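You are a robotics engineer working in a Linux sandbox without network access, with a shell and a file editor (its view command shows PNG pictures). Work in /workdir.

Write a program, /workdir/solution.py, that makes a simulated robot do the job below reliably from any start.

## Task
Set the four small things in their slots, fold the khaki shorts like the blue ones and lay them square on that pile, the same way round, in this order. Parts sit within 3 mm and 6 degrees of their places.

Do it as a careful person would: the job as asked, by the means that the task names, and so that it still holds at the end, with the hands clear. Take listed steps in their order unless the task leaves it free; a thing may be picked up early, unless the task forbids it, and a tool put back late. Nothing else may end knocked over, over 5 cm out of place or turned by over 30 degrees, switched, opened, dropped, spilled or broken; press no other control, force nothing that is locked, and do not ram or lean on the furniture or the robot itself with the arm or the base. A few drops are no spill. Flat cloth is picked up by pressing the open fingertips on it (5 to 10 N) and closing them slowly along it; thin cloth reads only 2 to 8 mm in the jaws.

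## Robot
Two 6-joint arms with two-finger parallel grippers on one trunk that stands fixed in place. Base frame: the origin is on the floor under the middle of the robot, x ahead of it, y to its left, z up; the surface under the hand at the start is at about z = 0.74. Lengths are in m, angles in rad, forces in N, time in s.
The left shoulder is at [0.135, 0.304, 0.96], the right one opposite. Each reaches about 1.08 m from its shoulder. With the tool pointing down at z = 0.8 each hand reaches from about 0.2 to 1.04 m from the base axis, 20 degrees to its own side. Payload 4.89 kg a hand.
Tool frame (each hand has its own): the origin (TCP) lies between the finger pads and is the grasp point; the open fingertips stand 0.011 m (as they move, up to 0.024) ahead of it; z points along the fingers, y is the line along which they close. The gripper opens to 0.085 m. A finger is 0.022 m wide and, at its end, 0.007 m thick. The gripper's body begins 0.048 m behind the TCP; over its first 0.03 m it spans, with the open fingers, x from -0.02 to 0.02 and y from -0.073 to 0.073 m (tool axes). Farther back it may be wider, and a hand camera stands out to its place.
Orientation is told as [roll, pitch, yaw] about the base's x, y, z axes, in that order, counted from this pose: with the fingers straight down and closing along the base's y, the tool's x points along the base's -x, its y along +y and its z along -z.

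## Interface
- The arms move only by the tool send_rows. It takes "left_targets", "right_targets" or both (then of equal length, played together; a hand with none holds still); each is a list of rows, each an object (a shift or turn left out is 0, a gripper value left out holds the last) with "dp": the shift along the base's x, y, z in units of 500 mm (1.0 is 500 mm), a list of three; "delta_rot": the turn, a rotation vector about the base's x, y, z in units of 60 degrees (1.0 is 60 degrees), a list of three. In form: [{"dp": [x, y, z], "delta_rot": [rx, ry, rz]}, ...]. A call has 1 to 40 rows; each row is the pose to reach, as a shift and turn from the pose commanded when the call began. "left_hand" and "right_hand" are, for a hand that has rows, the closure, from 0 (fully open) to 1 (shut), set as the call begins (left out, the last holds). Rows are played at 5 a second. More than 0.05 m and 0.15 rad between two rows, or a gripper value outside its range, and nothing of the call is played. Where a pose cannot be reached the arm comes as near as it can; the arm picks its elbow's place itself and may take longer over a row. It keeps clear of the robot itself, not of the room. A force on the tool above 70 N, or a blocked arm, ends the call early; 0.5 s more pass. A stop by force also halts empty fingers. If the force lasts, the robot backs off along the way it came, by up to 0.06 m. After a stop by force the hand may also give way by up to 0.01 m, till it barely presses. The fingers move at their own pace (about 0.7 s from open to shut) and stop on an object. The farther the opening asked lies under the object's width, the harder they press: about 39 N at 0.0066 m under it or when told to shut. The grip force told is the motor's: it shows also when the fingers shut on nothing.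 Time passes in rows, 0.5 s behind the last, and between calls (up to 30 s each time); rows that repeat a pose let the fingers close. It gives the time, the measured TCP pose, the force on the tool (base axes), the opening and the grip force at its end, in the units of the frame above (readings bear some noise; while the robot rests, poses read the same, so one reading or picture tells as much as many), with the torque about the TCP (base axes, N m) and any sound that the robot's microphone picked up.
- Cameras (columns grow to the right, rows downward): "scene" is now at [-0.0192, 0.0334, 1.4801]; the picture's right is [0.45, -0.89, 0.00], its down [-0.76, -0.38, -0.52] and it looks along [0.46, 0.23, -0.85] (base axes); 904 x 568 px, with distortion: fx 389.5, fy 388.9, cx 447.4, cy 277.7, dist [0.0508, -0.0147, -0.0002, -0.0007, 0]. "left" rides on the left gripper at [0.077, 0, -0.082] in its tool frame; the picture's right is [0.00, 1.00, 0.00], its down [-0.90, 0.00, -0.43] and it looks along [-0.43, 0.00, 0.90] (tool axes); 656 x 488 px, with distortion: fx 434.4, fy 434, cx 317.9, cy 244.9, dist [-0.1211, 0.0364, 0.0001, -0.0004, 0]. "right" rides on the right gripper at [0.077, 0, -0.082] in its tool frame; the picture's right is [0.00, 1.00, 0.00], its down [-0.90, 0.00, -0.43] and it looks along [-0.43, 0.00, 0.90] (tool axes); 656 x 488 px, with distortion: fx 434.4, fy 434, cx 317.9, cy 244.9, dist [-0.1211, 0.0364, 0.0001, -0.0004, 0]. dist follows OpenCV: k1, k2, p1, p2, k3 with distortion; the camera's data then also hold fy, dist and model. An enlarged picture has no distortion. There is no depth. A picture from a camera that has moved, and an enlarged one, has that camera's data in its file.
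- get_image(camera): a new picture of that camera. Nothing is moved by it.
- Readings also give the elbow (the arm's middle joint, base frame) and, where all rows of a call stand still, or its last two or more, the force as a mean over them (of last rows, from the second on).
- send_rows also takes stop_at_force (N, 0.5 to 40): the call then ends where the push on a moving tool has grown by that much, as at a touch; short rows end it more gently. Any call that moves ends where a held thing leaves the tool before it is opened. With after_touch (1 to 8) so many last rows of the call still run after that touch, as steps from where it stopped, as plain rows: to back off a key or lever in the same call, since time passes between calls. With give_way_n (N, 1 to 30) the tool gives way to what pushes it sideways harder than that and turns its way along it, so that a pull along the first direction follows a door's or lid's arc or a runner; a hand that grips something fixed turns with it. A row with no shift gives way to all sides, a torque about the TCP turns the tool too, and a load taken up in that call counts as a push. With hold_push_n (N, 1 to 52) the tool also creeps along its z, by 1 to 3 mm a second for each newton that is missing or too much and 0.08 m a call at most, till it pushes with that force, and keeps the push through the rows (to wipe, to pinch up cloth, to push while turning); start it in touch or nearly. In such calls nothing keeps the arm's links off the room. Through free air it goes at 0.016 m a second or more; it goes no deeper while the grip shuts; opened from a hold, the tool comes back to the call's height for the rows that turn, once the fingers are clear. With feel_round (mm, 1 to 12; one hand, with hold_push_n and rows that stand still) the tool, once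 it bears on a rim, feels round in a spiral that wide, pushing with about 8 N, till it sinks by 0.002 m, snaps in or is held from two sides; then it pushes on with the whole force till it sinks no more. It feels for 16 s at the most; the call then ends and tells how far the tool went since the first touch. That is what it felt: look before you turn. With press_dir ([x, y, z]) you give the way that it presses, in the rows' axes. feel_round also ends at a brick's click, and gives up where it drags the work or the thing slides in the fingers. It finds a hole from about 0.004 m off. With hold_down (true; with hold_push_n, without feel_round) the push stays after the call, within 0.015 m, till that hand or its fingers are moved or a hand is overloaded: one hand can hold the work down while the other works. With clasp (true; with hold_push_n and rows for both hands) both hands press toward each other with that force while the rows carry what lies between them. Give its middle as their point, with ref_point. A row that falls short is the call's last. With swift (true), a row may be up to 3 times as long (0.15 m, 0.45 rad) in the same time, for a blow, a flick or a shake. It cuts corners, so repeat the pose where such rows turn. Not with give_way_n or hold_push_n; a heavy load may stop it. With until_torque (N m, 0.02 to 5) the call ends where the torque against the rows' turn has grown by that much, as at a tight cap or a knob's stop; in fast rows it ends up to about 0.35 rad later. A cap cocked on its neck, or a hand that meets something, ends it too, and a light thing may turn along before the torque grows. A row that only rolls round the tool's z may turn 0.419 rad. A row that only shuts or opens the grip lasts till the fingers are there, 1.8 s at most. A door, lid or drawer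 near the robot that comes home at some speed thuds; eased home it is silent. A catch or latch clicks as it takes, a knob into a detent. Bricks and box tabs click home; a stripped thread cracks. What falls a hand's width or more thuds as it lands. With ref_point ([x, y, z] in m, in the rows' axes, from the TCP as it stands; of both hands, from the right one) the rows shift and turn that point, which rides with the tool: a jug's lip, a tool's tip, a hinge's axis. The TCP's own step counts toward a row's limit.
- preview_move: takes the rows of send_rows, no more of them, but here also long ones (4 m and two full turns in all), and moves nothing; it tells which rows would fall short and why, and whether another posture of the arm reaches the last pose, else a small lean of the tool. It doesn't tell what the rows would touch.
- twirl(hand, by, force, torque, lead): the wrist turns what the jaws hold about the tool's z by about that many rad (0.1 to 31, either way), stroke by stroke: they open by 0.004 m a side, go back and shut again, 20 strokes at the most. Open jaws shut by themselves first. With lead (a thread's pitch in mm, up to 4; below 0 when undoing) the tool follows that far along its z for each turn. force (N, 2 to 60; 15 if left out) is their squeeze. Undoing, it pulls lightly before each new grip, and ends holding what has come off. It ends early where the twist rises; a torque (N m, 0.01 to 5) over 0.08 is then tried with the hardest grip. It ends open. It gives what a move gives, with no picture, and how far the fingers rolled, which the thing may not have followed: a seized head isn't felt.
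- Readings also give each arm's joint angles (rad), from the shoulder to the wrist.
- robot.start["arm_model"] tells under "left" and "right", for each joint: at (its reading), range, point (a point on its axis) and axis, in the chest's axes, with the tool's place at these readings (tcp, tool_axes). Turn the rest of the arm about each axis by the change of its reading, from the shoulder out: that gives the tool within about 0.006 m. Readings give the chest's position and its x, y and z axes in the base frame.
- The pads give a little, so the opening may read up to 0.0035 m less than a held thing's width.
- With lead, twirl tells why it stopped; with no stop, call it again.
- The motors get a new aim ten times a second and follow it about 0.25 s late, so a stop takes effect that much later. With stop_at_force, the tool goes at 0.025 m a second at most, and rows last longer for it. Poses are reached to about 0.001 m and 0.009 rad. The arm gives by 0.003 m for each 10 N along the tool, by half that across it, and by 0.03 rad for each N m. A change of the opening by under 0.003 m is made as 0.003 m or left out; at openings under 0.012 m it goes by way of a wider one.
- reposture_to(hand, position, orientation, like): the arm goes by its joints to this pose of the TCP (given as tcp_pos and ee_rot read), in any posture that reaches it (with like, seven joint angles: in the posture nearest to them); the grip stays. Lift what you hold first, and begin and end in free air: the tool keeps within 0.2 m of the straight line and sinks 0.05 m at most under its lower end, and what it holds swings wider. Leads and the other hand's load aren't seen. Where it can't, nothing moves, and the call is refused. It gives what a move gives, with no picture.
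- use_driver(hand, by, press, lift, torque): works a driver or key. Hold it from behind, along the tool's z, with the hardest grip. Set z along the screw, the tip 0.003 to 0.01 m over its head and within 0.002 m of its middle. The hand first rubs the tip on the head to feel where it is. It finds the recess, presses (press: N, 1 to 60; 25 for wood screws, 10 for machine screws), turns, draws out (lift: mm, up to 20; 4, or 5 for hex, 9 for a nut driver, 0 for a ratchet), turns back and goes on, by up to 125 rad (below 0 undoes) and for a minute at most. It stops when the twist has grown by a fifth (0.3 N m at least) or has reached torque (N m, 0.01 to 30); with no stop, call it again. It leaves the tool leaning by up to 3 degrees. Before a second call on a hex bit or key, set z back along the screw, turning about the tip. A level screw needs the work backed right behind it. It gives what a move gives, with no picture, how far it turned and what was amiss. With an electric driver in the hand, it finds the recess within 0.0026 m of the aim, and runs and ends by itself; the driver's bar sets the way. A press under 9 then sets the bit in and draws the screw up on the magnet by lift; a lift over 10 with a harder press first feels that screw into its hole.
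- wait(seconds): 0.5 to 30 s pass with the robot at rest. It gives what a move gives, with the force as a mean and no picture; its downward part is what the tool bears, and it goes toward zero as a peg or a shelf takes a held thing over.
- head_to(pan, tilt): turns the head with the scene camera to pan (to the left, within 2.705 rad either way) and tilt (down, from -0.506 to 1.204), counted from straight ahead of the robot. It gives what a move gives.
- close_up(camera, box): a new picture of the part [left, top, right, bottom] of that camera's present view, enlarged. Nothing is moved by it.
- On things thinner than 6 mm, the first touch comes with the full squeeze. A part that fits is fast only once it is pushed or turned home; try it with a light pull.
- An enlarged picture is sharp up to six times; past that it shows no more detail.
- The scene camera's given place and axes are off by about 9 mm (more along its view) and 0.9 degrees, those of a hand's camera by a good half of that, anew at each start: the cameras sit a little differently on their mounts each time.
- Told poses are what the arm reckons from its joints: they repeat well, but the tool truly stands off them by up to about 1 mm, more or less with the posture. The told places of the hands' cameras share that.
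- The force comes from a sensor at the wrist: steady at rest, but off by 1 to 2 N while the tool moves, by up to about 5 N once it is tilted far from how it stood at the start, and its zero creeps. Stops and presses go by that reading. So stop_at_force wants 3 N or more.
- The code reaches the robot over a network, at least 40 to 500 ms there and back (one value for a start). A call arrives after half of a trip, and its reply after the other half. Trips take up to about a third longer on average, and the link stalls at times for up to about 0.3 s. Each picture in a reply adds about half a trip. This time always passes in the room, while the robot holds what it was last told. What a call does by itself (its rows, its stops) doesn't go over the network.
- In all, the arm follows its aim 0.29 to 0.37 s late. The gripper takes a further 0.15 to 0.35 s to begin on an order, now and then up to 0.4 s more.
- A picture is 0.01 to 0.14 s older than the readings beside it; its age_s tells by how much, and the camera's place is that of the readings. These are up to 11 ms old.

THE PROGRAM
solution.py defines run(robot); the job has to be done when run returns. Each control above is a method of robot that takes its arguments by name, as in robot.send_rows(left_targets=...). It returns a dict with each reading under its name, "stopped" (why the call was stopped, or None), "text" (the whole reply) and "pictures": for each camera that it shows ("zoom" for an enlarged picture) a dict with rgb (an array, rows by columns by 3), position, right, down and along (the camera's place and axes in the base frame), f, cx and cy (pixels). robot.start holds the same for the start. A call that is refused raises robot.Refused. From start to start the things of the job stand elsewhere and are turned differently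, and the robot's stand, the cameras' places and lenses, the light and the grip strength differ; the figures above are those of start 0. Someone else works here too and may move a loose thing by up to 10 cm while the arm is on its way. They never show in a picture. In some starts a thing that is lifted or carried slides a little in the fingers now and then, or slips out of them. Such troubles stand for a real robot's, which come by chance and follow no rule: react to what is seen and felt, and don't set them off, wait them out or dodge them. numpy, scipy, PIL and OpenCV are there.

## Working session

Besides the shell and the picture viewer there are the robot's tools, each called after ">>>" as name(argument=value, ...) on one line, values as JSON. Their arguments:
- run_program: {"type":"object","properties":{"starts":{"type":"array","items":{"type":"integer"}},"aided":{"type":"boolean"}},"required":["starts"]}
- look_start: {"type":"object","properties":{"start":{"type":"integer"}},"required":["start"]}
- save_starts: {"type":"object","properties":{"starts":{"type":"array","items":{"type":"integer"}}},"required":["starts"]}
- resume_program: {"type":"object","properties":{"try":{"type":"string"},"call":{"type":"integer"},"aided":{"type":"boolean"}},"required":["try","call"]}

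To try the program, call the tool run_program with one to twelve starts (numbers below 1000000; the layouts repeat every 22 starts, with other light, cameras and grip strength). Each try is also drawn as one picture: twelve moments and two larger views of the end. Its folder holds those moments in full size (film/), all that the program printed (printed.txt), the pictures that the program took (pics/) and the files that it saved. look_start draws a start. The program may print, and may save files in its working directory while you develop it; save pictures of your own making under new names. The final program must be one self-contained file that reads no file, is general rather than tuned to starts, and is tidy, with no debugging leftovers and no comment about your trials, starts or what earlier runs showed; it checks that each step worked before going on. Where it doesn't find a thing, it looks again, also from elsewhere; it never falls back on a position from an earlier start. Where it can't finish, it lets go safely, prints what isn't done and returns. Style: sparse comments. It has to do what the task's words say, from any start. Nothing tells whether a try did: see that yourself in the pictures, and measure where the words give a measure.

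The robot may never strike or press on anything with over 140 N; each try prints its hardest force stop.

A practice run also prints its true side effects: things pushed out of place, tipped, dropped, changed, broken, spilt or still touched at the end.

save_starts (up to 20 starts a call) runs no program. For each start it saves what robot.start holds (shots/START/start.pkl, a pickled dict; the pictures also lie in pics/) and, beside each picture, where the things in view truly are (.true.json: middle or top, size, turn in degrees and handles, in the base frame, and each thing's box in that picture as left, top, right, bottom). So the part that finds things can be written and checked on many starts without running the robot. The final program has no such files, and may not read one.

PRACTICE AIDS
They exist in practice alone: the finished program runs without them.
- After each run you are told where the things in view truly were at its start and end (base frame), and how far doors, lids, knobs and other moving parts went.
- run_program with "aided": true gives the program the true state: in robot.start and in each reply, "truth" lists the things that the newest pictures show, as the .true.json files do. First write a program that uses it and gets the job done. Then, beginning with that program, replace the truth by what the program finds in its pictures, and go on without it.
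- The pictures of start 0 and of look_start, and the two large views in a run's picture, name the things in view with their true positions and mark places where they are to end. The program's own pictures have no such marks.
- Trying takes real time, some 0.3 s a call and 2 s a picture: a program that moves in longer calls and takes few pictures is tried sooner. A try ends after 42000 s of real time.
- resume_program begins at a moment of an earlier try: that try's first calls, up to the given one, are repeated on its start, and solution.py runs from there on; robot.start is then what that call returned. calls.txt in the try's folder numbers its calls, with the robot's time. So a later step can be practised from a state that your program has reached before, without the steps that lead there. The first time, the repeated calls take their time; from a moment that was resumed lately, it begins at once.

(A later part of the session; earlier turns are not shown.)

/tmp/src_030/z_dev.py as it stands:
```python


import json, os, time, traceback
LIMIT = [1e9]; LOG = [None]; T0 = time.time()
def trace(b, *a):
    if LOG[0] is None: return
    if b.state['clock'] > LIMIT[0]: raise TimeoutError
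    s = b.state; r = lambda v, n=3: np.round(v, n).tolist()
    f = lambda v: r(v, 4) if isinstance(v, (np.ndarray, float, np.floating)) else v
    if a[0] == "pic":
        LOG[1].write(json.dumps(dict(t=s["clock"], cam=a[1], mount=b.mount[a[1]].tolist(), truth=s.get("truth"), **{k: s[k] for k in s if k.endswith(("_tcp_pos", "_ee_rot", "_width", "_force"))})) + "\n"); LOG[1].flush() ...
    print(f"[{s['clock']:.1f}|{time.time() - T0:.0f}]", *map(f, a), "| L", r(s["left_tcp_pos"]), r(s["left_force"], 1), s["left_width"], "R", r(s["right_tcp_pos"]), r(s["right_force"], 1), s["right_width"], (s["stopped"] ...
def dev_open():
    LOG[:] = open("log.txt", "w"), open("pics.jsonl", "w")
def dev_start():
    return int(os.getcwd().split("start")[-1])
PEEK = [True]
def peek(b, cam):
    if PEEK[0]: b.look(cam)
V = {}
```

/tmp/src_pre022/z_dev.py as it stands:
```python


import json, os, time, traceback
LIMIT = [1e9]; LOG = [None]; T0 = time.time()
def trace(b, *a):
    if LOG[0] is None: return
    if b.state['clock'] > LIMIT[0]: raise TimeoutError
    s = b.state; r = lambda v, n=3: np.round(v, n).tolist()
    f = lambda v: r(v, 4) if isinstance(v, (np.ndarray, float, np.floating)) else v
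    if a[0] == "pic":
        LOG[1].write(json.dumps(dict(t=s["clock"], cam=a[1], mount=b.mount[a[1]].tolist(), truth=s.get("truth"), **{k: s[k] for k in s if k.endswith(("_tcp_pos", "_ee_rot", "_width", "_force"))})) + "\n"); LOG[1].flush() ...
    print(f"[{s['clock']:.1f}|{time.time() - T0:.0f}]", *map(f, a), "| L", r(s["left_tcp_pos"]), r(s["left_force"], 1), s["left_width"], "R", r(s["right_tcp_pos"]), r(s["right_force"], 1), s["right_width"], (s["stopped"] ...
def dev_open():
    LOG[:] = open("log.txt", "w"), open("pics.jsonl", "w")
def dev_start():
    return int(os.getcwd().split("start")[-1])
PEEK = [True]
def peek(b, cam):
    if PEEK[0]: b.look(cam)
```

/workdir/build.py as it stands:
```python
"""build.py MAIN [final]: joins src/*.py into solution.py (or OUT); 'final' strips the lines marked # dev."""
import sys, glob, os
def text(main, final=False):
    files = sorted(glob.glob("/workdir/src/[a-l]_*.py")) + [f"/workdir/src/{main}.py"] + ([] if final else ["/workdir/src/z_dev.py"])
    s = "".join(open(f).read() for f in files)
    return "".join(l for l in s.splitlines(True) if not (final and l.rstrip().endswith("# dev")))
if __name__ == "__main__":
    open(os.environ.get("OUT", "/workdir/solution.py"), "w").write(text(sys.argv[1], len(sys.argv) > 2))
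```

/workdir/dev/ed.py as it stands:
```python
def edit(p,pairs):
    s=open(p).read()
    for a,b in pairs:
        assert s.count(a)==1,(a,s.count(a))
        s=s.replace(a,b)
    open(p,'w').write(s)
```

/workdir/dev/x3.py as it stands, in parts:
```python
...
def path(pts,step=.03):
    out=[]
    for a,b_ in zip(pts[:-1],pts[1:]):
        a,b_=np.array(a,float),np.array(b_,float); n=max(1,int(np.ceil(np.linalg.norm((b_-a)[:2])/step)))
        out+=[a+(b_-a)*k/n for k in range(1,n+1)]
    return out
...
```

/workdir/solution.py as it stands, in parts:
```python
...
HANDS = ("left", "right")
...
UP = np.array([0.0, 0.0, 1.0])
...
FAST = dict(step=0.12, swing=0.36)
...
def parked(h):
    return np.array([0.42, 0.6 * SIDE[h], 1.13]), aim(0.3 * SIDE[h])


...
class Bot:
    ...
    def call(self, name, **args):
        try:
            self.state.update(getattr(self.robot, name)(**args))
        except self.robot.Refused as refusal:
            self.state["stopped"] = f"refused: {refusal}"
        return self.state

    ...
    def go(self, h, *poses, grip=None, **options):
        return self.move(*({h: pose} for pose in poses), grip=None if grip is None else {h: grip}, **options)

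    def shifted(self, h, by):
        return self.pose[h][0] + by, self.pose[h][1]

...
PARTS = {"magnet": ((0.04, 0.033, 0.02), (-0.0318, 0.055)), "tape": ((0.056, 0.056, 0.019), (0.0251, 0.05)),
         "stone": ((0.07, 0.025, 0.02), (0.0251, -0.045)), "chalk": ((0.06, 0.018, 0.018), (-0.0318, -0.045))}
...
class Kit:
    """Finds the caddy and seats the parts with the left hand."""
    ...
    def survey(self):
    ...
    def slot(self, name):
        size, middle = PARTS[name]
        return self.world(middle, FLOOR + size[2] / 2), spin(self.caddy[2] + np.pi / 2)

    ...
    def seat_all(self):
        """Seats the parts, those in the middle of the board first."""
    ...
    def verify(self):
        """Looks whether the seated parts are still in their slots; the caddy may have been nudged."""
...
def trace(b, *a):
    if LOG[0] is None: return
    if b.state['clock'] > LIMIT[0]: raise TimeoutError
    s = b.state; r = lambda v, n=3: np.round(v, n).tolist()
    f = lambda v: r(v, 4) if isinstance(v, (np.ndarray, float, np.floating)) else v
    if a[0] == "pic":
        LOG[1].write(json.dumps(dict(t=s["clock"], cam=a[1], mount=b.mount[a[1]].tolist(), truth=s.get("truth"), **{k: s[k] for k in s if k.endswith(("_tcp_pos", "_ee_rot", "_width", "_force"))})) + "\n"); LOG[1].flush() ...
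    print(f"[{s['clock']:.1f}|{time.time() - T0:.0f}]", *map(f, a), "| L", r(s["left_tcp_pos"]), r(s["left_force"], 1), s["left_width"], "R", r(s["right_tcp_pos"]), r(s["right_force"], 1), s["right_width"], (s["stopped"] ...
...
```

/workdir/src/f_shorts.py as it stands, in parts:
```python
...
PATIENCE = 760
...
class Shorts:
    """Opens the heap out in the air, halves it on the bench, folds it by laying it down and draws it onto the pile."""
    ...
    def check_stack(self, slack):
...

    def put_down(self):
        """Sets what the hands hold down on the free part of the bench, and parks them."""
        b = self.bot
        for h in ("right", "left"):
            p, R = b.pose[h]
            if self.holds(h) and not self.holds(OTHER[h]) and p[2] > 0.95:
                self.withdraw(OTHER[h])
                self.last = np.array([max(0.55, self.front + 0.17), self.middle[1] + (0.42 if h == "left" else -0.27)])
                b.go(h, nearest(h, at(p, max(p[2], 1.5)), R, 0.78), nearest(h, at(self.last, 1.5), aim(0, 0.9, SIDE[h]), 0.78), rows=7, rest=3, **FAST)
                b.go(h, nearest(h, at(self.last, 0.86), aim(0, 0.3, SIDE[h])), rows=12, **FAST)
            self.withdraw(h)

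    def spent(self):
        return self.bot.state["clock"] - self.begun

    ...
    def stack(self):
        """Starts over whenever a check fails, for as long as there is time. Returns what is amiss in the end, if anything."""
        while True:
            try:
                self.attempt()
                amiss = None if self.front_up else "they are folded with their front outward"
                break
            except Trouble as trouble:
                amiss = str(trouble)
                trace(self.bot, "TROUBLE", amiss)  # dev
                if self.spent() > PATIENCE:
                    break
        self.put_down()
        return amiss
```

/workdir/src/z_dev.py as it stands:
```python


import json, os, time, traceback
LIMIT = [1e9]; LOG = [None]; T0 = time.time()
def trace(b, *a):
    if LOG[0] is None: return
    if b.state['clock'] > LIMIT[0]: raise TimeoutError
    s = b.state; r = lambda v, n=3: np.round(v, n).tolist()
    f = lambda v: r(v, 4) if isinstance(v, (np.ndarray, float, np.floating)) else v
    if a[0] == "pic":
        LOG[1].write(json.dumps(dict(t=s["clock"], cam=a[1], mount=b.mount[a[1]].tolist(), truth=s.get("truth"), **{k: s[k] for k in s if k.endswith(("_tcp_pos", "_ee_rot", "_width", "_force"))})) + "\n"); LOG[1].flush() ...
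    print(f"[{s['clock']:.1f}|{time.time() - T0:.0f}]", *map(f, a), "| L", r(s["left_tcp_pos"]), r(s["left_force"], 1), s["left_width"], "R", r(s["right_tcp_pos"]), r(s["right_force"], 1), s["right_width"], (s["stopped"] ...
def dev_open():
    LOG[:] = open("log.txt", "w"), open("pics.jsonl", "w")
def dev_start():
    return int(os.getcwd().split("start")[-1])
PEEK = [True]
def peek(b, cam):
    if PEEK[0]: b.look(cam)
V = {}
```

>>> run_program(starts=[173,195], aided=true)

```text
start 173: the program ran to its end; ended at 10 s after 6 calls; force stops 0; side effects: none; picture: runs/034_start173/film.png
truly, at the start (base frame, m): sorting magnet middle [0.409, 0.02, 0.762], turned -78.0 degrees; yellow chalk middle [0.405, 0.184, 0.761], turned -21.0 degrees; insulating tape middle [0.359, 0.108, 0.761], turned 62.0 degrees; rubbing stone middle [0.315, 0.2, 0.76], turned 52.0 degrees; khaki work shorts middle [0.381, -0.189, 0.775], its own corners (two of the hem, then the upper outer ends) [[0.373, -0.238, 0.741], [0.493, -0.216, 0.741], [0.49, -0.108, 0.744], [0.34, -0.1, 0.743]], the middle of its top edge [0.451, -0.159, 0.741], 18% lying open; slotted caddy middle [0.523, 0.08, 0.759], turned -90.0 degrees; small board middle [0.445, 0.08, 0.746], turned -90.0 degrees
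truly, at the end (base frame, m): khaki work shorts middle [0.381, -0.189, 0.775], its own corners (two of the hem, then the upper outer ends) [[0.373, -0.238, 0.741], [0.493, -0.216, 0.741], [0.49, -0.108, 0.744], [0.34, -0.1, 0.743]], the middle of its top edge [0.451, -0.159, 0.741], 18% lying open

start 195: the program ran to its end; ended at 10 s after 7 calls; force stops 0; side effects: none; picture: runs/034_start195/film.png
truly, at the start (base frame, m): sorting magnet middle [0.409, 0.02, 0.762], turned -78.0 degrees; yellow chalk middle [0.405, 0.184, 0.761], turned -21.0 degrees; insulating tape middle [0.359, 0.108, 0.761], turned 62.0 degrees; rubbing stone middle [0.315, 0.2, 0.76], turned 52.0 degrees; khaki work shorts middle [0.382, -0.188, 0.775], its own corners (two of the hem, then the upper outer ends) [[0.373, -0.238, 0.741], [0.493, -0.216, 0.741], [0.49, -0.107, 0.744], [0.34, -0.1, 0.743]], the middle of its top edge [0.451, -0.159, 0.741], 18% lying open; slotted caddy middle [0.523, 0.08, 0.759], turned -90.0 degrees; small board middle [0.445, 0.08, 0.746], turned -90.0 degrees
truly, at the end (base frame, m): sorting magnet middle [0.409, 0.02, 0.762], turned -78.0 degrees; yellow chalk middle [0.405, 0.184, 0.761], turned -21.0 degrees; insulating tape middle [0.359, 0.108, 0.761], turned 62.0 degrees; rubbing stone middle [0.315, 0.2, 0.76], turned 52.0 degrees; khaki work shorts middle [0.382, -0.188, 0.775], its own corners (two of the hem, then the upper outer ends) [[0.373, -0.238, 0.741], [0.493, -0.216, 0.741], [0.49, -0.107, 0.744], [0.34, -0.1, 0.743]], the middle of its top edge [0.451, -0.159, 0.741], 18% lying open
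```

```bash
cd /workdir; grep -n "def seat_all" -A26 src/d_parts.py | cut -c1-200; grep -n "def inspect" -A16 src/d_parts.py | cut -c1-200
```

```text
237:    def seat_all(self):
238-        """Seats the parts, those in the middle of the board first."""
239-        guess = lambda name: self.lying.get(name, [None])[0]
240-        for _ in range(2):
241-            todo = [name for name in PARTS if name not in self.done]
242-            if todo:
243-                self.search(todo)
244-            for name in sorted(todo, key=lambda name: 1 if guess(name) is None else np.linalg.norm(self.local(guess(name)) + [0.13, 0])):
245-                self.settle(name, guess(name))
246-
247-    def verify(self):
248-        """Looks whether the seated parts are still in their slots; the caddy may have been nudged."""
249-        poses = {name: self.inspect(name, self.slot(name)[0]) or self.inspect(name, self.slot(name)[0], 0.6) for name in sorted(self.done)}
250-        shifts = [pose[0] - self.slot(name)[0] for name, pose in poses.items() if pose]
251-        if len(shifts) > 2:
252-            self.caddy = self.caddy + at(np.median(shifts, 0), 0)
253-        self.done = {name for name, pose in poses.items() if pose and self.seated(name, *pose)}
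100:    def inspect(self, name, near, twist=0.0):
101-        """Pose of a part from two close views, with its z as far up as its shape allows."""
102-        views = []
103-        for swivel, slant in ((0.9, 0.4), (-0.3, 0.5)):
104-            self.bot.go("left", eye("left", near, 0.2, swivel + twist, slant), grip=0.085, **FAST)
105-            views.append(self.bot.look("left"))
106-        fit = fit_part(name, views, near, RIM if self.in_caddy(near) else 0)
107-        trace(self.bot, "fit", name, *((fit[0], np.degrees(heading(fit[1][:, 0])), np.degrees(np.arccos(abs(fit[1][2, 2]))), fit[2]) if fit else ()))  # dev
108-        if fit is None or fit[2] > 2.5 or not (FLOOR + 0.002 if self.in_caddy(fit[0]) else TABLE) < fit[0][2] < RIM + 0.03:
109-            return None
110-        p, R, _ = fit
111-        R = max((R @ turn([a, 0, 0]) for a in np.arange(0, 2 * np.pi, np.pi / 2 if name == "chalk" else np.pi)), key=lambda Q: Q[2, 2])
112-        return p, R
113-
114-    def seated(self, name, p, R):
115-        """A part that was felt to sink into its slot need only be seen there."""
116-        goal, Q = self.slot(name)
```

```bash
cd /workdir; cat > src/m_final.py <<'E'


def run(robot):
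    bot = Bot(robot)
    kit, amiss = Kit(bot), "the small things come first"
    try:
        kit.survey()
        kit.seat_all()
    except Trouble as trouble:
        print(f"Stopped: {trouble}.")
    if kit.done == set(PARTS):
        shorts = Shorts(bot, kit)
        amiss = shorts.stack()
        kit.verify()
        kit.seat_all()
    for h in HANDS:
        bot.go(h, bot.shifted(h, 0.05 * UP), parked(h), grip=0.085, **FAST)
    bot.call("head_to", pan=0.2, tilt=0.85)
    amiss = amiss or shorts.last_look()
    for name in sorted(set(PARTS) - kit.done):
        print(f"Not done: the {name} isn't in its slot.")
    if amiss:
        print(f"Not done: the shorts aren't neatly on the pile ({amiss}).")
E
python3 - <<'E'
import sys; sys.path.insert(0,"dev")
from ed import edit
edit("src/f_shorts.py",[
('''    def put_down(self):''','''    def last_look(self):
        """What is amiss with the stack in the end, if anything."""
        try:
            self.check_stack(0.026)
        except Trouble as trouble:
            return str(trouble)

    def put_down(self):'''),
('''            except Trouble as trouble:
                amiss = str(trouble)
                trace(self.bot, "TROUBLE", amiss)  # dev
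                if self.spent() > PATIENCE:
                    break
''','''            except (Trouble, ValueError) as trouble:
                amiss = str(trouble)
                trace(self.bot, "TROUBLE", amiss)  # dev
                if self.spent() > PATIENCE:
                    break
                print(f"Starting over with the shorts: {amiss}.")
'''),
])
E
python3 build.py m_final final; python3 -m pyflakes solution.py 2>&1 | head; grep -c "" solution.py; grep -n "trace\|peek\|# dev\|open(" solution.py | head; cd dev; (timeout 560 python3 s13.py "[(3,1,{}),(14,1,{})]" 2>&1 | tail -20 | cut -c1-220)
```

```text
python3.13: No module named pyflakes
1504
3_1 the shorts don't lie square on the pile rms39 max115 y1 o6,10 t0.828 91 1 [(55.4, 'right', 'RAM', np.float64(-0.007))]
14_1 the shorts don't lie square on the pile rms29 max95 y-1 o-5,-46 t0.837 123 0 []
```

```bash
cd /workdir; (timeout 570 python3 dev/smoke.py m_final 0 final 2>&1 | tail -12 | cut -c1-220)
```

```text
Starting over with the shorts: the fold came out untidy.
Not done: the shorts aren't neatly on the pile (the hems weren't found).
0 220 rms112 max294 y53 o58,-481 t0.842 0 []
[1.9|0] done {'magnet', 'chalk', 'stone', 'tape'} [4.7|0] found left [0.4384, 0.4746] 0.1437 [0.4384, 0.4746] [9.0|0] touch left [10.6|2] pinch left [17.3|11] hoisted left [22.1|17] tip right [0.6565, -0.0235, 1.29] 1.29
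```

```bash
cd /workdir; cat dev/s13.py | cut -c1-260; cat build.py
```

```text
"""from a flat lay on. s13.py "[(layout,par,var)]" """
from hs import *
def f(job):
    layout,k,var=job; tag=f"{layout}_{k}"+"".join(f"_{a}{b}" for a,b in var.items()); logto("flat"+tag)
    sh=fresh(layout,k,layout); s=sh.bot.robot; ims=[]; V0=dict(sol.V); sol.__dict__.update(var); sol.PATIENCE=-1; sol.Patch.front_up=lambda p,*a:(setattr(p,"dip",0),True)[1]; sol.Patch.creased=lambda *a:0; ot=sol.trace; op=sh.pack; sh.pack=lambda y,g,sl:op(y,g
    x = max(sh.front + 0.06, min(0.54, 0.62 - 0.8 * sh.middle[1])); y = np.clip(np.sqrt(max(0, 0.915 ** 2 - (x - 0.055) ** 2)) - 0.236, sh.middle[1] + 0.34, sh.middle[1] + 0.41)
    s.c.flat((x,y),0); s.c.v[:]=0; sh.last=np.array([x+.07,y])
    sh.take_hems=lambda h:None; sh.regain=lambda:None; sh.lay_out=lambda:None
    def tr(b,*a):
        ot(b,*a); P={h:s.H[h].p for h in HANDS}
        if a[0] in ("doubled","pack","landed"):
            s.H["left"].p=np.array([0,2,1.]); ims.append(top(s,f"{tag} "+(txt(score(s))[:24] if a[0] in ("pack",) else ""),size=240,span=.8 if a[0] in("waistband","doubled") else .5)); s.H["left"].p=P["left"]
        if a[0] in ("over site",): ims.append(side(s,f"{a[0]} {s.t:.0f}",size=240,span=.7,az=np.pi+a[2]))
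    sol.trace=tr
    try: sh.attempt(); r="ok"
    except Trouble as e: r=str(e)
    except Exception: r=traceback.format_exc()
    sol.trace=ot; sol.V.update(V0)
    print(tag,r,txt(score(s)),round(s.t),len(s.short),s.short[:3],flush=True)
    return (ims[:5]+[np.zeros((240,240,3),np.uint8)]*5)[:5]
if __name__=="__main__": par(f,eval(sys.argv[1]),5)
"""build.py MAIN [final]: joins src/*.py into solution.py (or OUT); 'final' strips the lines marked # dev."""
import sys, glob, os
def text(main, final=False):
    files = sorted(glob.glob("/workdir/src/[a-l]_*.py")) + [f"/workdir/src/{main}.py"] + ([] if final else ["/workdir/src/z_dev.py"])
    s = "".join(open(f).read() for f in files)
    return "".join(l for l in s.splitlines(True) if not (final and l.rstrip().endswith("# dev")))
if __name__ == "__main__":
    open(os.environ.get("OUT", "/workdir/solution.py"), "w").write(text(sys.argv[1], len(sys.argv) > 2))
```

```bash
cd /workdir; diff /tmp/src_030/f_shorts.py src/f_shorts.py | grep -v "^---" | cut -c1-200 | grep -v nudge | tail -42; ls -t /tmp/*flat3_1* dev/*flat3_1* /tmp/*/*flat3_1* 2>/dev/null | head -2; grep -n "def logto" -A3 dev/hs.py | cut -c1-200
```

```text
>         for last in (False, False, False, True):
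>             patch = self.blues(self.pile[:2])
>             if not 0.055 < patch.area < 0.13:
>                 return self.find_pile()
>             xy = patch.local(self.pile)
>             back, left = max(x - xy[:, 0].min(), 0), max(xy[:, 1].max() - y, 0)
>             trace(self.bot, "astray", back, left, patch.area)  # dev
>             if max(back, left) < 0.018 or last:
>                 self.pile = patch.fit([self.pile[2]])[0]
>                 return
>             if back > 0.5 * left:
>                 slant = min(left / back, 0.5)
>             else:
> 
510,512c550,551
<         lag = 0.3 * (self.pile[2] - yaw) - 0.19
<         places, headings = tow(start[:2], yaw + DIAGONAL, goal, last + lag)
<         heights = np.interp(np.linspace(0, 1, len(places)), [0, 0.15, 0.85, 1], [start[2], PILE_TOP + 0.09, PILE_TOP + 0.09, PILE_TOP + 0.02])
>         places, headings = tow(start[:2], yaw + DIAGONAL, goal, last + LAG)
>         heights = np.interp(np.linspace(0, 1, len(places)), [0, 0.15, 0.9, 1], [start[2], PILE_TOP + 0.09, PILE_TOP + 0.09, PILE_TOP + 0.02])
514c553
<         stops = [{h: tip_at(h, at(xy, z), aim(ahead + np.pi, tilt, -1.57)), "rows": 3 if np.linalg.norm(xy - self.pile[:2]) < 0.24 else 1}
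>         stops = [{h: tip_at(h, at(xy, z), aim(ahead + np.pi, tilt, -1.57)), "rows": 4 if np.linalg.norm(xy - self.pile[:2]) < 0.24 else 1}
534a574,580
>     def last_look(self):
>         """What is amiss with the stack in the end, if anything."""
>         try:
>             self.check_stack(0.026)
>         except Trouble as trouble:
>             return str(trouble)
> 
556c602,605
<         self.find_pile()
>         if self.pile is None:
>             self.find_pile()
>         else:
>             self.restore_pile()
568c617
<             except Trouble as trouble:
>             except (Trouble, ValueError) as trouble:
572a622
>                 print(f"Starting over with the shorts: {amiss}.")
/tmp/st/log_flat3_1.txt
40:def logto(key):
41-    sol.LOG[:] = open(f"/tmp/st/log_{key}.txt", "w"), open("/dev/null", "w")
```

```bash
cd /workdir; grep "pack\|edges\|drawn\|pile" /tmp/st/log_flat3_1.txt | sed 's/| L.*//' | cut -c1-200; rm -rf /tmp/src_A; cp -r src /tmp/src_A; python3 build.py m_final final; cp solution.py dev/final_A.py; python3 -c "
for s in range(200,224): print(s, s%22, end=' | ')"
```

```text
[66.7|37] pack [0.8082, 0.2479, -0.8953] 0.0091 [0.0466, -0.0071] 0.0313 -0.0226 0 True 
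[86.9|54] drawn [0.3447, 1.1589] 0.0572 
[91.3|56] pack [0.4698, 1.0541, 0.2172] 0.0093 [0.0424, 0.0021] 0.0306 -0.0443 0 True 
[91.3|56] edges [0.0236, -0.0217, 0.0221, 0.0059] [0.0053, 0.0149, 0.1574] [0.0424, 0.0021] [0.0, 0.0] 
200 2 | 201 3 | 202 4 | 203 5 | 204 6 | 205 7 | 206 8 | 207 9 | 208 10 | 209 11 | 210 12 | 211 13 | 212 14 | 213 15 | 214 16 | 215 17 | 216 18 | 217 19 | 218 20 | 219 21 | 220 0 | 221 1 | 222 2 | 223 3 | 
```

>>> run_program(starts=[200,201,202,203,204,205,206,207,208,209,210,211])

```text
start 200: the program ran to its end; ended at 415 s after 253 calls; force stops 0; side effects: none; picture: runs/035_start200/film.png
truly, at the start (base frame, m): sorting magnet middle [0.358, 0.008, 0.758], turned 102.0 degrees; yellow chalk middle [0.337, 0.255, 0.757], turned 130.0 degrees; insulating tape middle [0.25, 0.029, 0.759], turned 82.0 degrees; rubbing stone middle [0.291, 0.135, 0.762], turned -146.0 degrees; khaki work shorts middle [0.359, 0.604, 0.775], its own corners (two of the hem, then the upper outer ends) [[0.407, 0.59, 0.741], [0.4, 0.711, 0.741], [0.291, 0.72, 0.744], [0.267, 0.572, 0.743]], the middle of its top edge [0.338, 0.676, 0.741], 17% lying open; slotted caddy middle [0.473, 0.13, 0.759], turned -90.0 degrees; small board middle [0.395, 0.13, 0.746], turned -90.0 degrees
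truly, at the end (base frame, m): sorting magnet middle [0.441, 0.186, 0.77], turned 90.0 degrees; yellow chalk middle [0.441, 0.085, 0.769], turned 90.0 degrees; insulating tape middle [0.499, 0.181, 0.769], turned -164.0 degrees; rubbing stone middle [0.498, 0.086, 0.77], turned 90.0 degrees; khaki work shorts middle [0.443, 1.029, 0.783], its own corners (two of the hem, then the upper outer ends) [[0.513, 0.867, 0.786], [0.541, 0.891, 0.783], [0.588, 0.986, 0.773], [0.58, 0.98, 0.795]], the middle of its top edge [0.579, 1.144, 0.803], 31% lying open; folded work shorts middle [0.451, 1.003, 0.764], turned -90.0 degrees; folded work shorts middle [0.447, 1.0, 0.748], turned -94.0 degrees

start 201: the program ran to its end; ended at 361 s after 244 calls; force stops 0; side effects: none; picture: runs/035_start201/film.png
truly, at the start (base frame, m): sorting magnet middle [0.41, 0.152, 0.762], turned 125.0 degrees; yellow chalk middle [0.422, 0.277, 0.761], turned 52.0 degrees; insulating tape middle [0.325, 0.076, 0.761], turned -66.0 degrees; rubbing stone middle [0.322, 0.254, 0.762], turned 99.0 degrees; khaki work shorts middle [0.409, 0.654, 0.775], its own corners (two of the hem, then the upper outer ends) [[0.457, 0.64, 0.741], [0.45, 0.761, 0.741], [0.341, 0.77, 0.744], [0.317, 0.622, 0.743]], the middle of its top edge [0.388, 0.726, 0.741], 17% lying open; slotted caddy middle [0.523, 0.18, 0.759], turned -90.0 degrees; small board middle [0.445, 0.18, 0.746], turned -90.0 degrees
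truly, at the end (base frame, m): sorting magnet middle [0.492, 0.234, 0.77], turned 90.0 degrees; yellow chalk middle [0.491, 0.135, 0.769], turned -90.0 degrees; insulating tape middle [0.548, 0.23, 0.769], turned -31.0 degrees; rubbing stone middle [0.549, 0.134, 0.77], turned 90.0 degrees; khaki work shorts middle [0.578, 1.073, 0.782], its own corners (two of the hem, then the upper outer ends) [[0.658, 0.911, 0.784], [0.692, 0.946, 0.775], [0.722, 1.012, 0.777], [0.717, 1.036, 0.789]], the middle of its top edge [0.709, 1.204, 0.794], 30% lying open; folded work shorts middle [0.589, 1.052, 0.764], turned -88.0 degrees; folded work shorts middle [0.582, 1.049, 0.748], turned -91.0 degrees
Starting over with the shorts: the cloth isn't in the fingers.

start 202: the program ran to its end; ended at 762 s after 371 calls; force stops 0; side effects: none; picture: runs/035_start202/film.png
truly, at the start (base frame, m): sorting magnet middle [0.652, 0.243, 0.758], turned -126.0 degrees; yellow chalk middle [0.624, 0.159, 0.749], turned 99.0 degrees; insulating tape middle [0.683, 0.085, 0.761], turned -90.0 degrees; rubbing stone middle [0.753, 0.25, 0.759], turned 154.0 degrees; khaki work shorts middle [0.789, -0.128, 0.775], its own corners (two of the hem, then the upper outer ends) [[0.78, -0.177, 0.741], [0.901, -0.158, 0.741], [0.899, -0.049, 0.744], [0.749, -0.039, 0.743]], the middle of its top edge [0.859, -0.1, 0.741], 18% lying open; small board middle [0.795, 0.13, 0.746], turned -90.0 degrees; slotted caddy middle [0.873, 0.13, 0.759], turned -90.0 degrees
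truly, at the end (base frame, m): sorting magnet middle [0.841, 0.184, 0.77], turned -90.0 degrees; yellow chalk middle [0.841, 0.085, 0.769], turned 90.0 degrees; insulating tape middle [0.898, 0.179, 0.769], turned -64.0 degrees; rubbing stone middle [0.897, 0.085, 0.77], turned 90.0 degrees; khaki work shorts middle [0.916, 1.016, 0.782], its own corners (two of the hem, then the upper outer ends) [[0.956, 0.84, 0.786], [0.956, 0.864, 0.803], [1.054, 0.931, 0.774], [1.029, 0.939, 0.791]], the middle of its top edge [1.072, 1.11, 0.802], 30% lying open; folded work shorts middle [0.928, 0.988, 0.764], turned -103.0 degrees; folded work shorts middle [0.927, 0.997, 0.748], turned -106.0 degrees
Starting over with the shorts: the fold came out untidy.
Starting over with the shorts: the shorts lie face down.

start 203: the program ran to its end; ended at 994 s after 469 calls; force stops 0; side effects: none; picture: runs/035_start203/film.png
truly, at the start (base frame, m): sorting magnet middle [0.626, -0.039, 0.757], turned 54.0 degrees; yellow chalk middle [0.726, 0.145, 0.761], turned -99.0 degrees; insulating tape middle [0.633, 0.035, 0.761], turned -90.0 degrees; rubbing stone middle [0.611, 0.13, 0.762], turned -24.0 degrees; khaki work shorts middle [0.709, 0.554, 0.775], its own corners (two of the hem, then the upper outer ends) [[0.757, 0.54, 0.741], [0.75, 0.661, 0.741], [0.641, 0.67, 0.744], [0.617, 0.522, 0.743]], the middle of its top edge [0.688, 0.626, 0.741], 17% lying open; small board middle [0.745, 0.08, 0.746], turned -90.0 degrees; slotted caddy middle [0.823, 0.08, 0.759], turned -90.0 degrees
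truly, at the end (base frame, m): sorting magnet middle [0.792, 0.135, 0.77], turned 90.0 degrees; yellow chalk middle [0.792, 0.035, 0.769], turned -90.0 degrees; insulating tape middle [0.848, 0.13, 0.769], turned -69.0 degrees; rubbing stone middle [0.848, 0.034, 0.77], turned -90.0 degrees; khaki work shorts middle [0.825, 0.988, 0.783], its own corners (two of the hem, then the upper outer ends) [[0.872, 0.797, 0.784], [0.89, 0.825, 0.795], [0.987, 0.954, 0.77], [0.961, 0.943, 0.794]], the middle of its top edge [0.958, 1.116, 0.802], 31% lying open
Starting over with the shorts: the fold came out untidy.
Starting over with the shorts: the hems weren't found.
Starting over with the shorts: the shorts lie face down.
Not done: the shorts aren't neatly on the pile (the fold came out untidy).

start 204: the program ran to its end; ended at 360 s after 239 calls; force stops 0; side effects: none; picture: runs/035_start204/film.png
truly, at the start (base frame, m): sorting magnet middle [0.404, 0.103, 0.762], turned -172.0 degrees; yellow chalk middle [0.443, 0.2, 0.758], turned 84.0 degrees; insulating tape middle [0.397, -0.02, 0.761], turned -170.0 degrees; rubbing stone middle [0.373, 0.161, 0.762], turned 154.0 degrees; khaki work shorts middle [0.461, 0.596, 0.775], its own corners (two of the hem, then the upper outer ends) [[0.413, 0.61, 0.741], [0.42, 0.489, 0.741], [0.529, 0.48, 0.744], [0.553, 0.628, 0.743]], the middle of its top edge [0.482, 0.524, 0.741], 17% lying open; slotted caddy middle [0.573, 0.08, 0.759], turned -90.0 degrees; small board middle [0.495, 0.08, 0.746], turned -90.0 degrees
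truly, at the end (base frame, m): sorting magnet middle [0.542, 0.136, 0.77], turned -90.0 degrees; yellow chalk middle [0.542, 0.035, 0.769], turned -90.0 degrees; insulating tape middle [0.598, 0.13, 0.769], turned -150.0 degrees; rubbing stone middle [0.599, 0.035, 0.77], turned 90.0 degrees; khaki work shorts middle [0.551, 0.968, 0.782], its own corners (two of the hem, then the upper outer ends) [[0.615, 0.802, 0.775], [0.624, 0.808, 0.793], [0.697, 0.911, 0.774], [0.673, 0.915, 0.798]], the middle of its top edge [0.7, 1.09, 0.793], 31% lying open; folded work shorts middle [0.566, 0.94, 0.764], turned -95.0 degrees; folded work shorts middle [0.558, 0.945, 0.748], turned -97.0 degrees

start 205: the program ran to its end; ended at 304 s after 195 calls; force stops 0; side effects: none; picture: runs/035_start205/film.png
truly, at the start (base frame, m): sorting magnet middle [0.326, 0.054, 0.762], turned 12.0 degrees; yellow chalk middle [0.428, 0.104, 0.761], turned -73.0 degrees; insulating tape middle [0.322, -0.014, 0.761], turned -107.0 degrees; rubbing stone middle [0.309, 0.162, 0.762], turned -3.0 degrees; khaki work shorts middle [0.409, 0.554, 0.775], its own corners (two of the hem, then the upper outer ends) [[0.457, 0.54, 0.741], [0.449, 0.661, 0.741], [0.341, 0.671, 0.744], [0.317, 0.522, 0.743]], the middle of its top edge [0.387, 0.626, 0.741], 17% lying open; slotted caddy middle [0.523, 0.08, 0.759], turned -90.0 degrees; small board middle [0.445, 0.08, 0.746], turned -90.0 degrees; folded work shorts middle [0.544, 0.933, 0.764], turned -86.0 degrees
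truly, at the end (base frame, m): sorting magnet middle [0.491, 0.134, 0.77], turned 90.0 degrees; yellow chalk middle [0.492, 0.035, 0.769], turned -90.0 degrees; insulating tape middle [0.548, 0.13, 0.769], turned -83.0 degrees; rubbing stone middle [0.549, 0.034, 0.77], turned -90.0 degrees; khaki work shorts middle [0.53, 0.96, 0.782], its own corners (two of the hem, then the upper outer ends) [[0.608, 0.797, 0.784], [0.636, 0.826, 0.785], [0.684, 0.911, 0.778], [0.665, 0.937, 0.8]], the middle of its top edge [0.664, 1.1, 0.796], 31% lying open; folded work shorts middle [0.544, 0.933, 0.764], turned -86.0 degrees; folded work shorts middle [0.536, 0.933, 0.748], turned -89.0 degrees

start 206: the program ran to its end; ended at 361 s after 208 calls; force stops 0; side effects: none; picture: runs/035_start206/film.png
truly, at the start (base frame, m): sorting magnet middle [0.326, 0.186, 0.762], turned -167.0 degrees; yellow chalk middle [0.43, 0.176, 0.761], turned -81.0 degrees; insulating tape middle [0.303, 0.074, 0.761], turned 113.0 degrees; rubbing stone middle [0.304, -0.045, 0.755], turned -10.0 degrees; khaki work shorts middle [0.409, 0.554, 0.775], its own corners (two of the hem, then the upper outer ends) [[0.457, 0.54, 0.741], [0.45, 0.661, 0.741], [0.341, 0.67, 0.744], [0.317, 0.522, 0.743]], the middle of its top edge [0.388, 0.626, 0.741], 17% lying open; slotted caddy middle [0.523, 0.08, 0.759], turned -90.0 degrees; small board middle [0.445, 0.08, 0.746], turned -90.0 degrees
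truly, at the end (base frame, m): sorting magnet middle [0.491, 0.135, 0.77], turned -90.0 degrees; yellow chalk middle [0.491, 0.035, 0.769], turned -90.0 degrees; insulating tape middle [0.548, 0.13, 0.769], turned 113.0 degrees; rubbing stone middle [0.548, 0.035, 0.77], turned 90.0 degrees; khaki work shorts middle [0.453, 0.966, 0.782], its own corners (two of the hem, then the upper outer ends) [[0.502, 0.804, 0.782], [0.528, 0.804, 0.789], [0.593, 0.9, 0.774], [0.582, 0.908, 0.797]], the middle of its top edge [0.605, 1.08, 0.792], 30% lying open; folded work shorts middle [0.473, 0.945, 0.764], turned -93.0 degrees; folded work shorts middle [0.464, 0.947, 0.748], turned -95.0 degrees

start 207: the program ran to its end; ended at 324 s after 230 calls; force stops 0; side effects: none; picture: runs/035_start207/film.png
truly, at the start (base frame, m): sorting magnet middle [0.368, 0.03, 0.762], turned 116.0 degrees; yellow chalk middle [0.366, 0.207, 0.761], turned 127.0 degrees; insulating tape middle [0.243, 0.035, 0.759], turned 103.0 degrees; rubbing stone middle [0.268, 0.216, 0.762], turned -131.0 degrees; khaki work shorts middle [0.322, -0.149, 0.775], its own corners (two of the hem, then the upper outer ends) [[0.31, -0.198, 0.741], [0.431, -0.188, 0.741], [0.438, -0.079, 0.744], [0.289, -0.058, 0.743]], the middle of its top edge [0.394, -0.127, 0.741], 18% lying open; slotted caddy middle [0.473, 0.13, 0.759], turned -90.0 degrees; small board middle [0.395, 0.13, 0.746], turned -90.0 degrees
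truly, at the end (base frame, m): sorting magnet middle [0.441, 0.185, 0.77], turned 90.0 degrees; yellow chalk middle [0.441, 0.085, 0.769], turned 90.0 degrees; insulating tape middle [0.498, 0.18, 0.769], turned 67.0 degrees; rubbing stone middle [0.499, 0.084, 0.77], turned -90.0 degrees; khaki work shorts middle [0.392, 1.002, 0.782], its own corners (two of the hem, then the upper outer ends) [[0.476, 0.828, 0.783], [0.469, 0.855, 0.789], [0.547, 0.956, 0.773], [0.515, 0.959, 0.787]], the middle of its top edge [0.531, 1.125, 0.779], 30% lying open; folded work shorts middle [0.407, 0.981, 0.764], turned -90.0 degrees; folded work shorts middle [0.399, 0.979, 0.748], turned -92.0 degrees

start 208: the program ran to its end; ended at 395 s after 229 calls; force stops 0; side effects: none; picture: runs/035_start208/film.png
truly, at the start (base frame, m): sorting magnet middle [0.467, 0.021, 0.762], turned -177.0 degrees; yellow chalk middle [0.459, 0.18, 0.761], turned -98.0 degrees; insulating tape middle [0.427, 0.093, 0.761], turned -18.0 degrees; rubbing stone middle [0.364, 0.267, 0.752], turned -180.0 degrees; khaki work shorts middle [0.459, 0.604, 0.775], its own corners (two of the hem, then the upper outer ends) [[0.507, 0.59, 0.741], [0.5, 0.711, 0.741], [0.391, 0.72, 0.744], [0.367, 0.572, 0.743]], the middle of its top edge [0.438, 0.676, 0.741], 17% lying open; small board middle [0.495, 0.13, 0.746], turned -90.0 degrees; slotted caddy middle [0.573, 0.13, 0.759], turned -90.0 degrees
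truly, at the end (base frame, m): sorting magnet middle [0.541, 0.185, 0.77], turned -90.0 degrees; yellow chalk middle [0.542, 0.085, 0.769], turned -90.0 degrees; insulating tape middle [0.598, 0.18, 0.769], turned 14.0 degrees; rubbing stone middle [0.598, 0.085, 0.77], turned 90.0 degrees; khaki work shorts middle [0.517, 0.996, 0.782], its own corners (two of the hem, then the upper outer ends) [[0.588, 0.826, 0.777], [0.61, 0.85, 0.786], [0.672, 0.942, 0.778], [0.65, 0.956, 0.796]], the middle of its top edge [0.655, 1.129, 0.792], 31% lying open; folded work shorts middle [0.531, 0.985, 0.764], turned -87.0 degrees; folded work shorts middle [0.523, 0.985, 0.748], turned -90.0 degrees
Starting over with the shorts: stopped in row 8 (left hand): the held thing left the tool; the commanded pose is now the measured one.

start 209: the program ran to its end; ended at 358 s after 248 calls; force stops 0; side effects: none; picture: runs/035_start209/film.png
truly, at the start (base frame, m): sorting magnet middle [0.341, -0.044, 0.757], turned 94.0 degrees; yellow chalk middle [0.409, 0.13, 0.761], turned -98.0 degrees; insulating tape middle [0.315, 0.182, 0.761], turned -7.0 degrees; rubbing stone middle [0.314, 0.11, 0.762], turned 6.0 degrees; khaki work shorts middle [0.411, 0.596, 0.775], its own corners (two of the hem, then the upper outer ends) [[0.363, 0.61, 0.741], [0.37, 0.489, 0.741], [0.479, 0.48, 0.744], [0.503, 0.628, 0.743]], the middle of its top edge [0.432, 0.524, 0.741], 17% lying open; slotted caddy middle [0.523, 0.08, 0.759], turned -90.0 degrees; small board middle [0.445, 0.08, 0.746], turned -90.0 degrees; folded work shorts middle [0.486, 0.959, 0.764], turned -90.0 degrees
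truly, at the end (base frame, m): sorting magnet middle [0.491, 0.136, 0.77], turned 90.0 degrees; yellow chalk middle [0.491, 0.035, 0.769], turned -90.0 degrees; insulating tape middle [0.548, 0.129, 0.769], turned -2.0 degrees; rubbing stone middle [0.548, 0.035, 0.77], turned -90.0 degrees; khaki work shorts middle [0.477, 0.986, 0.782], its own corners (two of the hem, then the upper outer ends) [[0.543, 0.805, 0.777], [0.573, 0.832, 0.773], [0.626, 0.939, 0.776], [0.612, 0.953, 0.795]], the middle of its top edge [0.615, 1.129, 0.791], 31% lying open; folded work shorts middle [0.486, 0.959, 0.764], turned -90.0 degrees; folded work shorts middle [0.478, 0.957, 0.748], turned -92.0 degrees

start 210: the program ran to its end; ended at 399 s after 211 calls; force stops 0; side effects: none; picture: runs/035_start210/film.png
truly, at the start (base frame, m): sorting magnet middle [0.796, -0.01, 0.762], turned -12.0 degrees; yellow chalk middle [0.826, 0.063, 0.761], turned 72.0 degrees; insulating tape middle [0.712, 0.004, 0.761], turned -136.0 degrees; rubbing stone middle [0.705, 0.133, 0.762], turned 132.0 degrees; khaki work shorts middle [0.782, -0.186, 0.775], its own corners (two of the hem, then the upper outer ends) [[0.768, -0.234, 0.741], [0.89, -0.226, 0.741], [0.898, -0.117, 0.744], [0.749, -0.094, 0.743]], the middle of its top edge [0.853, -0.164, 0.741], 17% lying open
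truly, at the end (base frame, m): sorting magnet middle [0.891, 0.134, 0.77], turned 90.0 degrees; yellow chalk middle [0.891, 0.034, 0.769], turned 90.0 degrees; insulating tape middle [0.948, 0.129, 0.769], turned -105.0 degrees; rubbing stone middle [0.947, 0.034, 0.77], turned 90.0 degrees; khaki work shorts middle [0.957, 0.954, 0.782], its own corners (two of the hem, then the upper outer ends) [[0.986, 0.767, 0.777], [1.008, 0.792, 0.793], [1.112, 0.9, 0.771], [1.096, 0.899, 0.79]], the middle of its top edge [1.105, 1.071, 0.802], 31% lying open; folded work shorts middle [0.972, 0.932, 0.764], turned -96.0 degrees; folded work shorts middle [0.966, 0.939, 0.748], turned -99.0 degrees

start 211: the program ran to its end; ended at 385 s after 253 calls; force stops 0; side effects: none; picture: runs/035_start211/film.png
truly, at the start (base frame, m): sorting magnet middle [0.369, 0.015, 0.761], turned 46.0 degrees; yellow chalk middle [0.359, 0.18, 0.761], turned -98.0 degrees; insulating tape middle [0.283, 0.085, 0.761], turned -90.0 degrees; rubbing stone middle [0.251, 0.173, 0.762], turned -125.0 degrees; khaki work shorts middle [0.359, 0.604, 0.775], its own corners (two of the hem, then the upper outer ends) [[0.407, 0.59, 0.741], [0.4, 0.711, 0.741], [0.291, 0.72, 0.744], [0.267, 0.572, 0.743]], the middle of its top edge [0.338, 0.676, 0.741], 17% lying open; slotted caddy middle [0.473, 0.13, 0.759], turned -90.0 degrees; small board middle [0.395, 0.13, 0.746], turned -90.0 degrees
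truly, at the end (base frame, m): sorting magnet middle [0.442, 0.184, 0.77], turned 90.0 degrees; yellow chalk middle [0.44, 0.085, 0.769], turned -90.0 degrees; insulating tape middle [0.497, 0.179, 0.769], turned -51.0 degrees; rubbing stone middle [0.497, 0.084, 0.77], turned 90.0 degrees; khaki work shorts middle [0.438, 1.02, 0.783], its own corners (two of the hem, then the upper outer ends) [[0.535, 0.871, 0.778], [0.522, 0.858, 0.793], [0.584, 0.962, 0.774], [0.559, 0.959, 0.798]], the middle of its top edge [0.572, 1.133, 0.796], 29% lying open; folded work shorts middle [0.452, 0.997, 0.764], turned -89.0 degrees; folded work shorts middle [0.447, 0.994, 0.748], turned -93.0 degrees
```

```bash
cd /workdir
cmp solution.py dev/final_A.py && echo same; ls runs/035_start200 runs/035_start200/film; ls runs/035_start200/pics | tail -8; cat runs/035_start20[1238]/printed.txt | cut -c1-200
```

```text
same
runs/035_start200:
calls.txt
film
film.png
pics
printed.txt
solution.py

runs/035_start200/film:
00_0s.png
01_24s.png
02_49s.png
03_74s.png
04_99s.png
05_125s.png
06_166s.png
07_202s.png
08_240s.png
09_280s.png
10_352s.png
11_415s.png
281_left.json
281_left.png
283_left.json
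283_left.png
285_left.json
285_left.png
290_left.json
290_left.png
Starting over with the shorts: the cloth isn't in the fingers.
Starting over with the shorts: the fold came out untidy.
Starting over with the shorts: the shorts lie face down.
Starting over with the shorts: the fold came out untidy.
Starting over with the shorts: the hems weren't found.
Starting over with the shorts: the shorts lie face down.
Not done: the shorts aren't neatly on the pile (the fold came out untidy).
Starting over with the shorts: stopped in row 8 (left hand): the held thing left the tool; the commanded pose is now the measured one.
```

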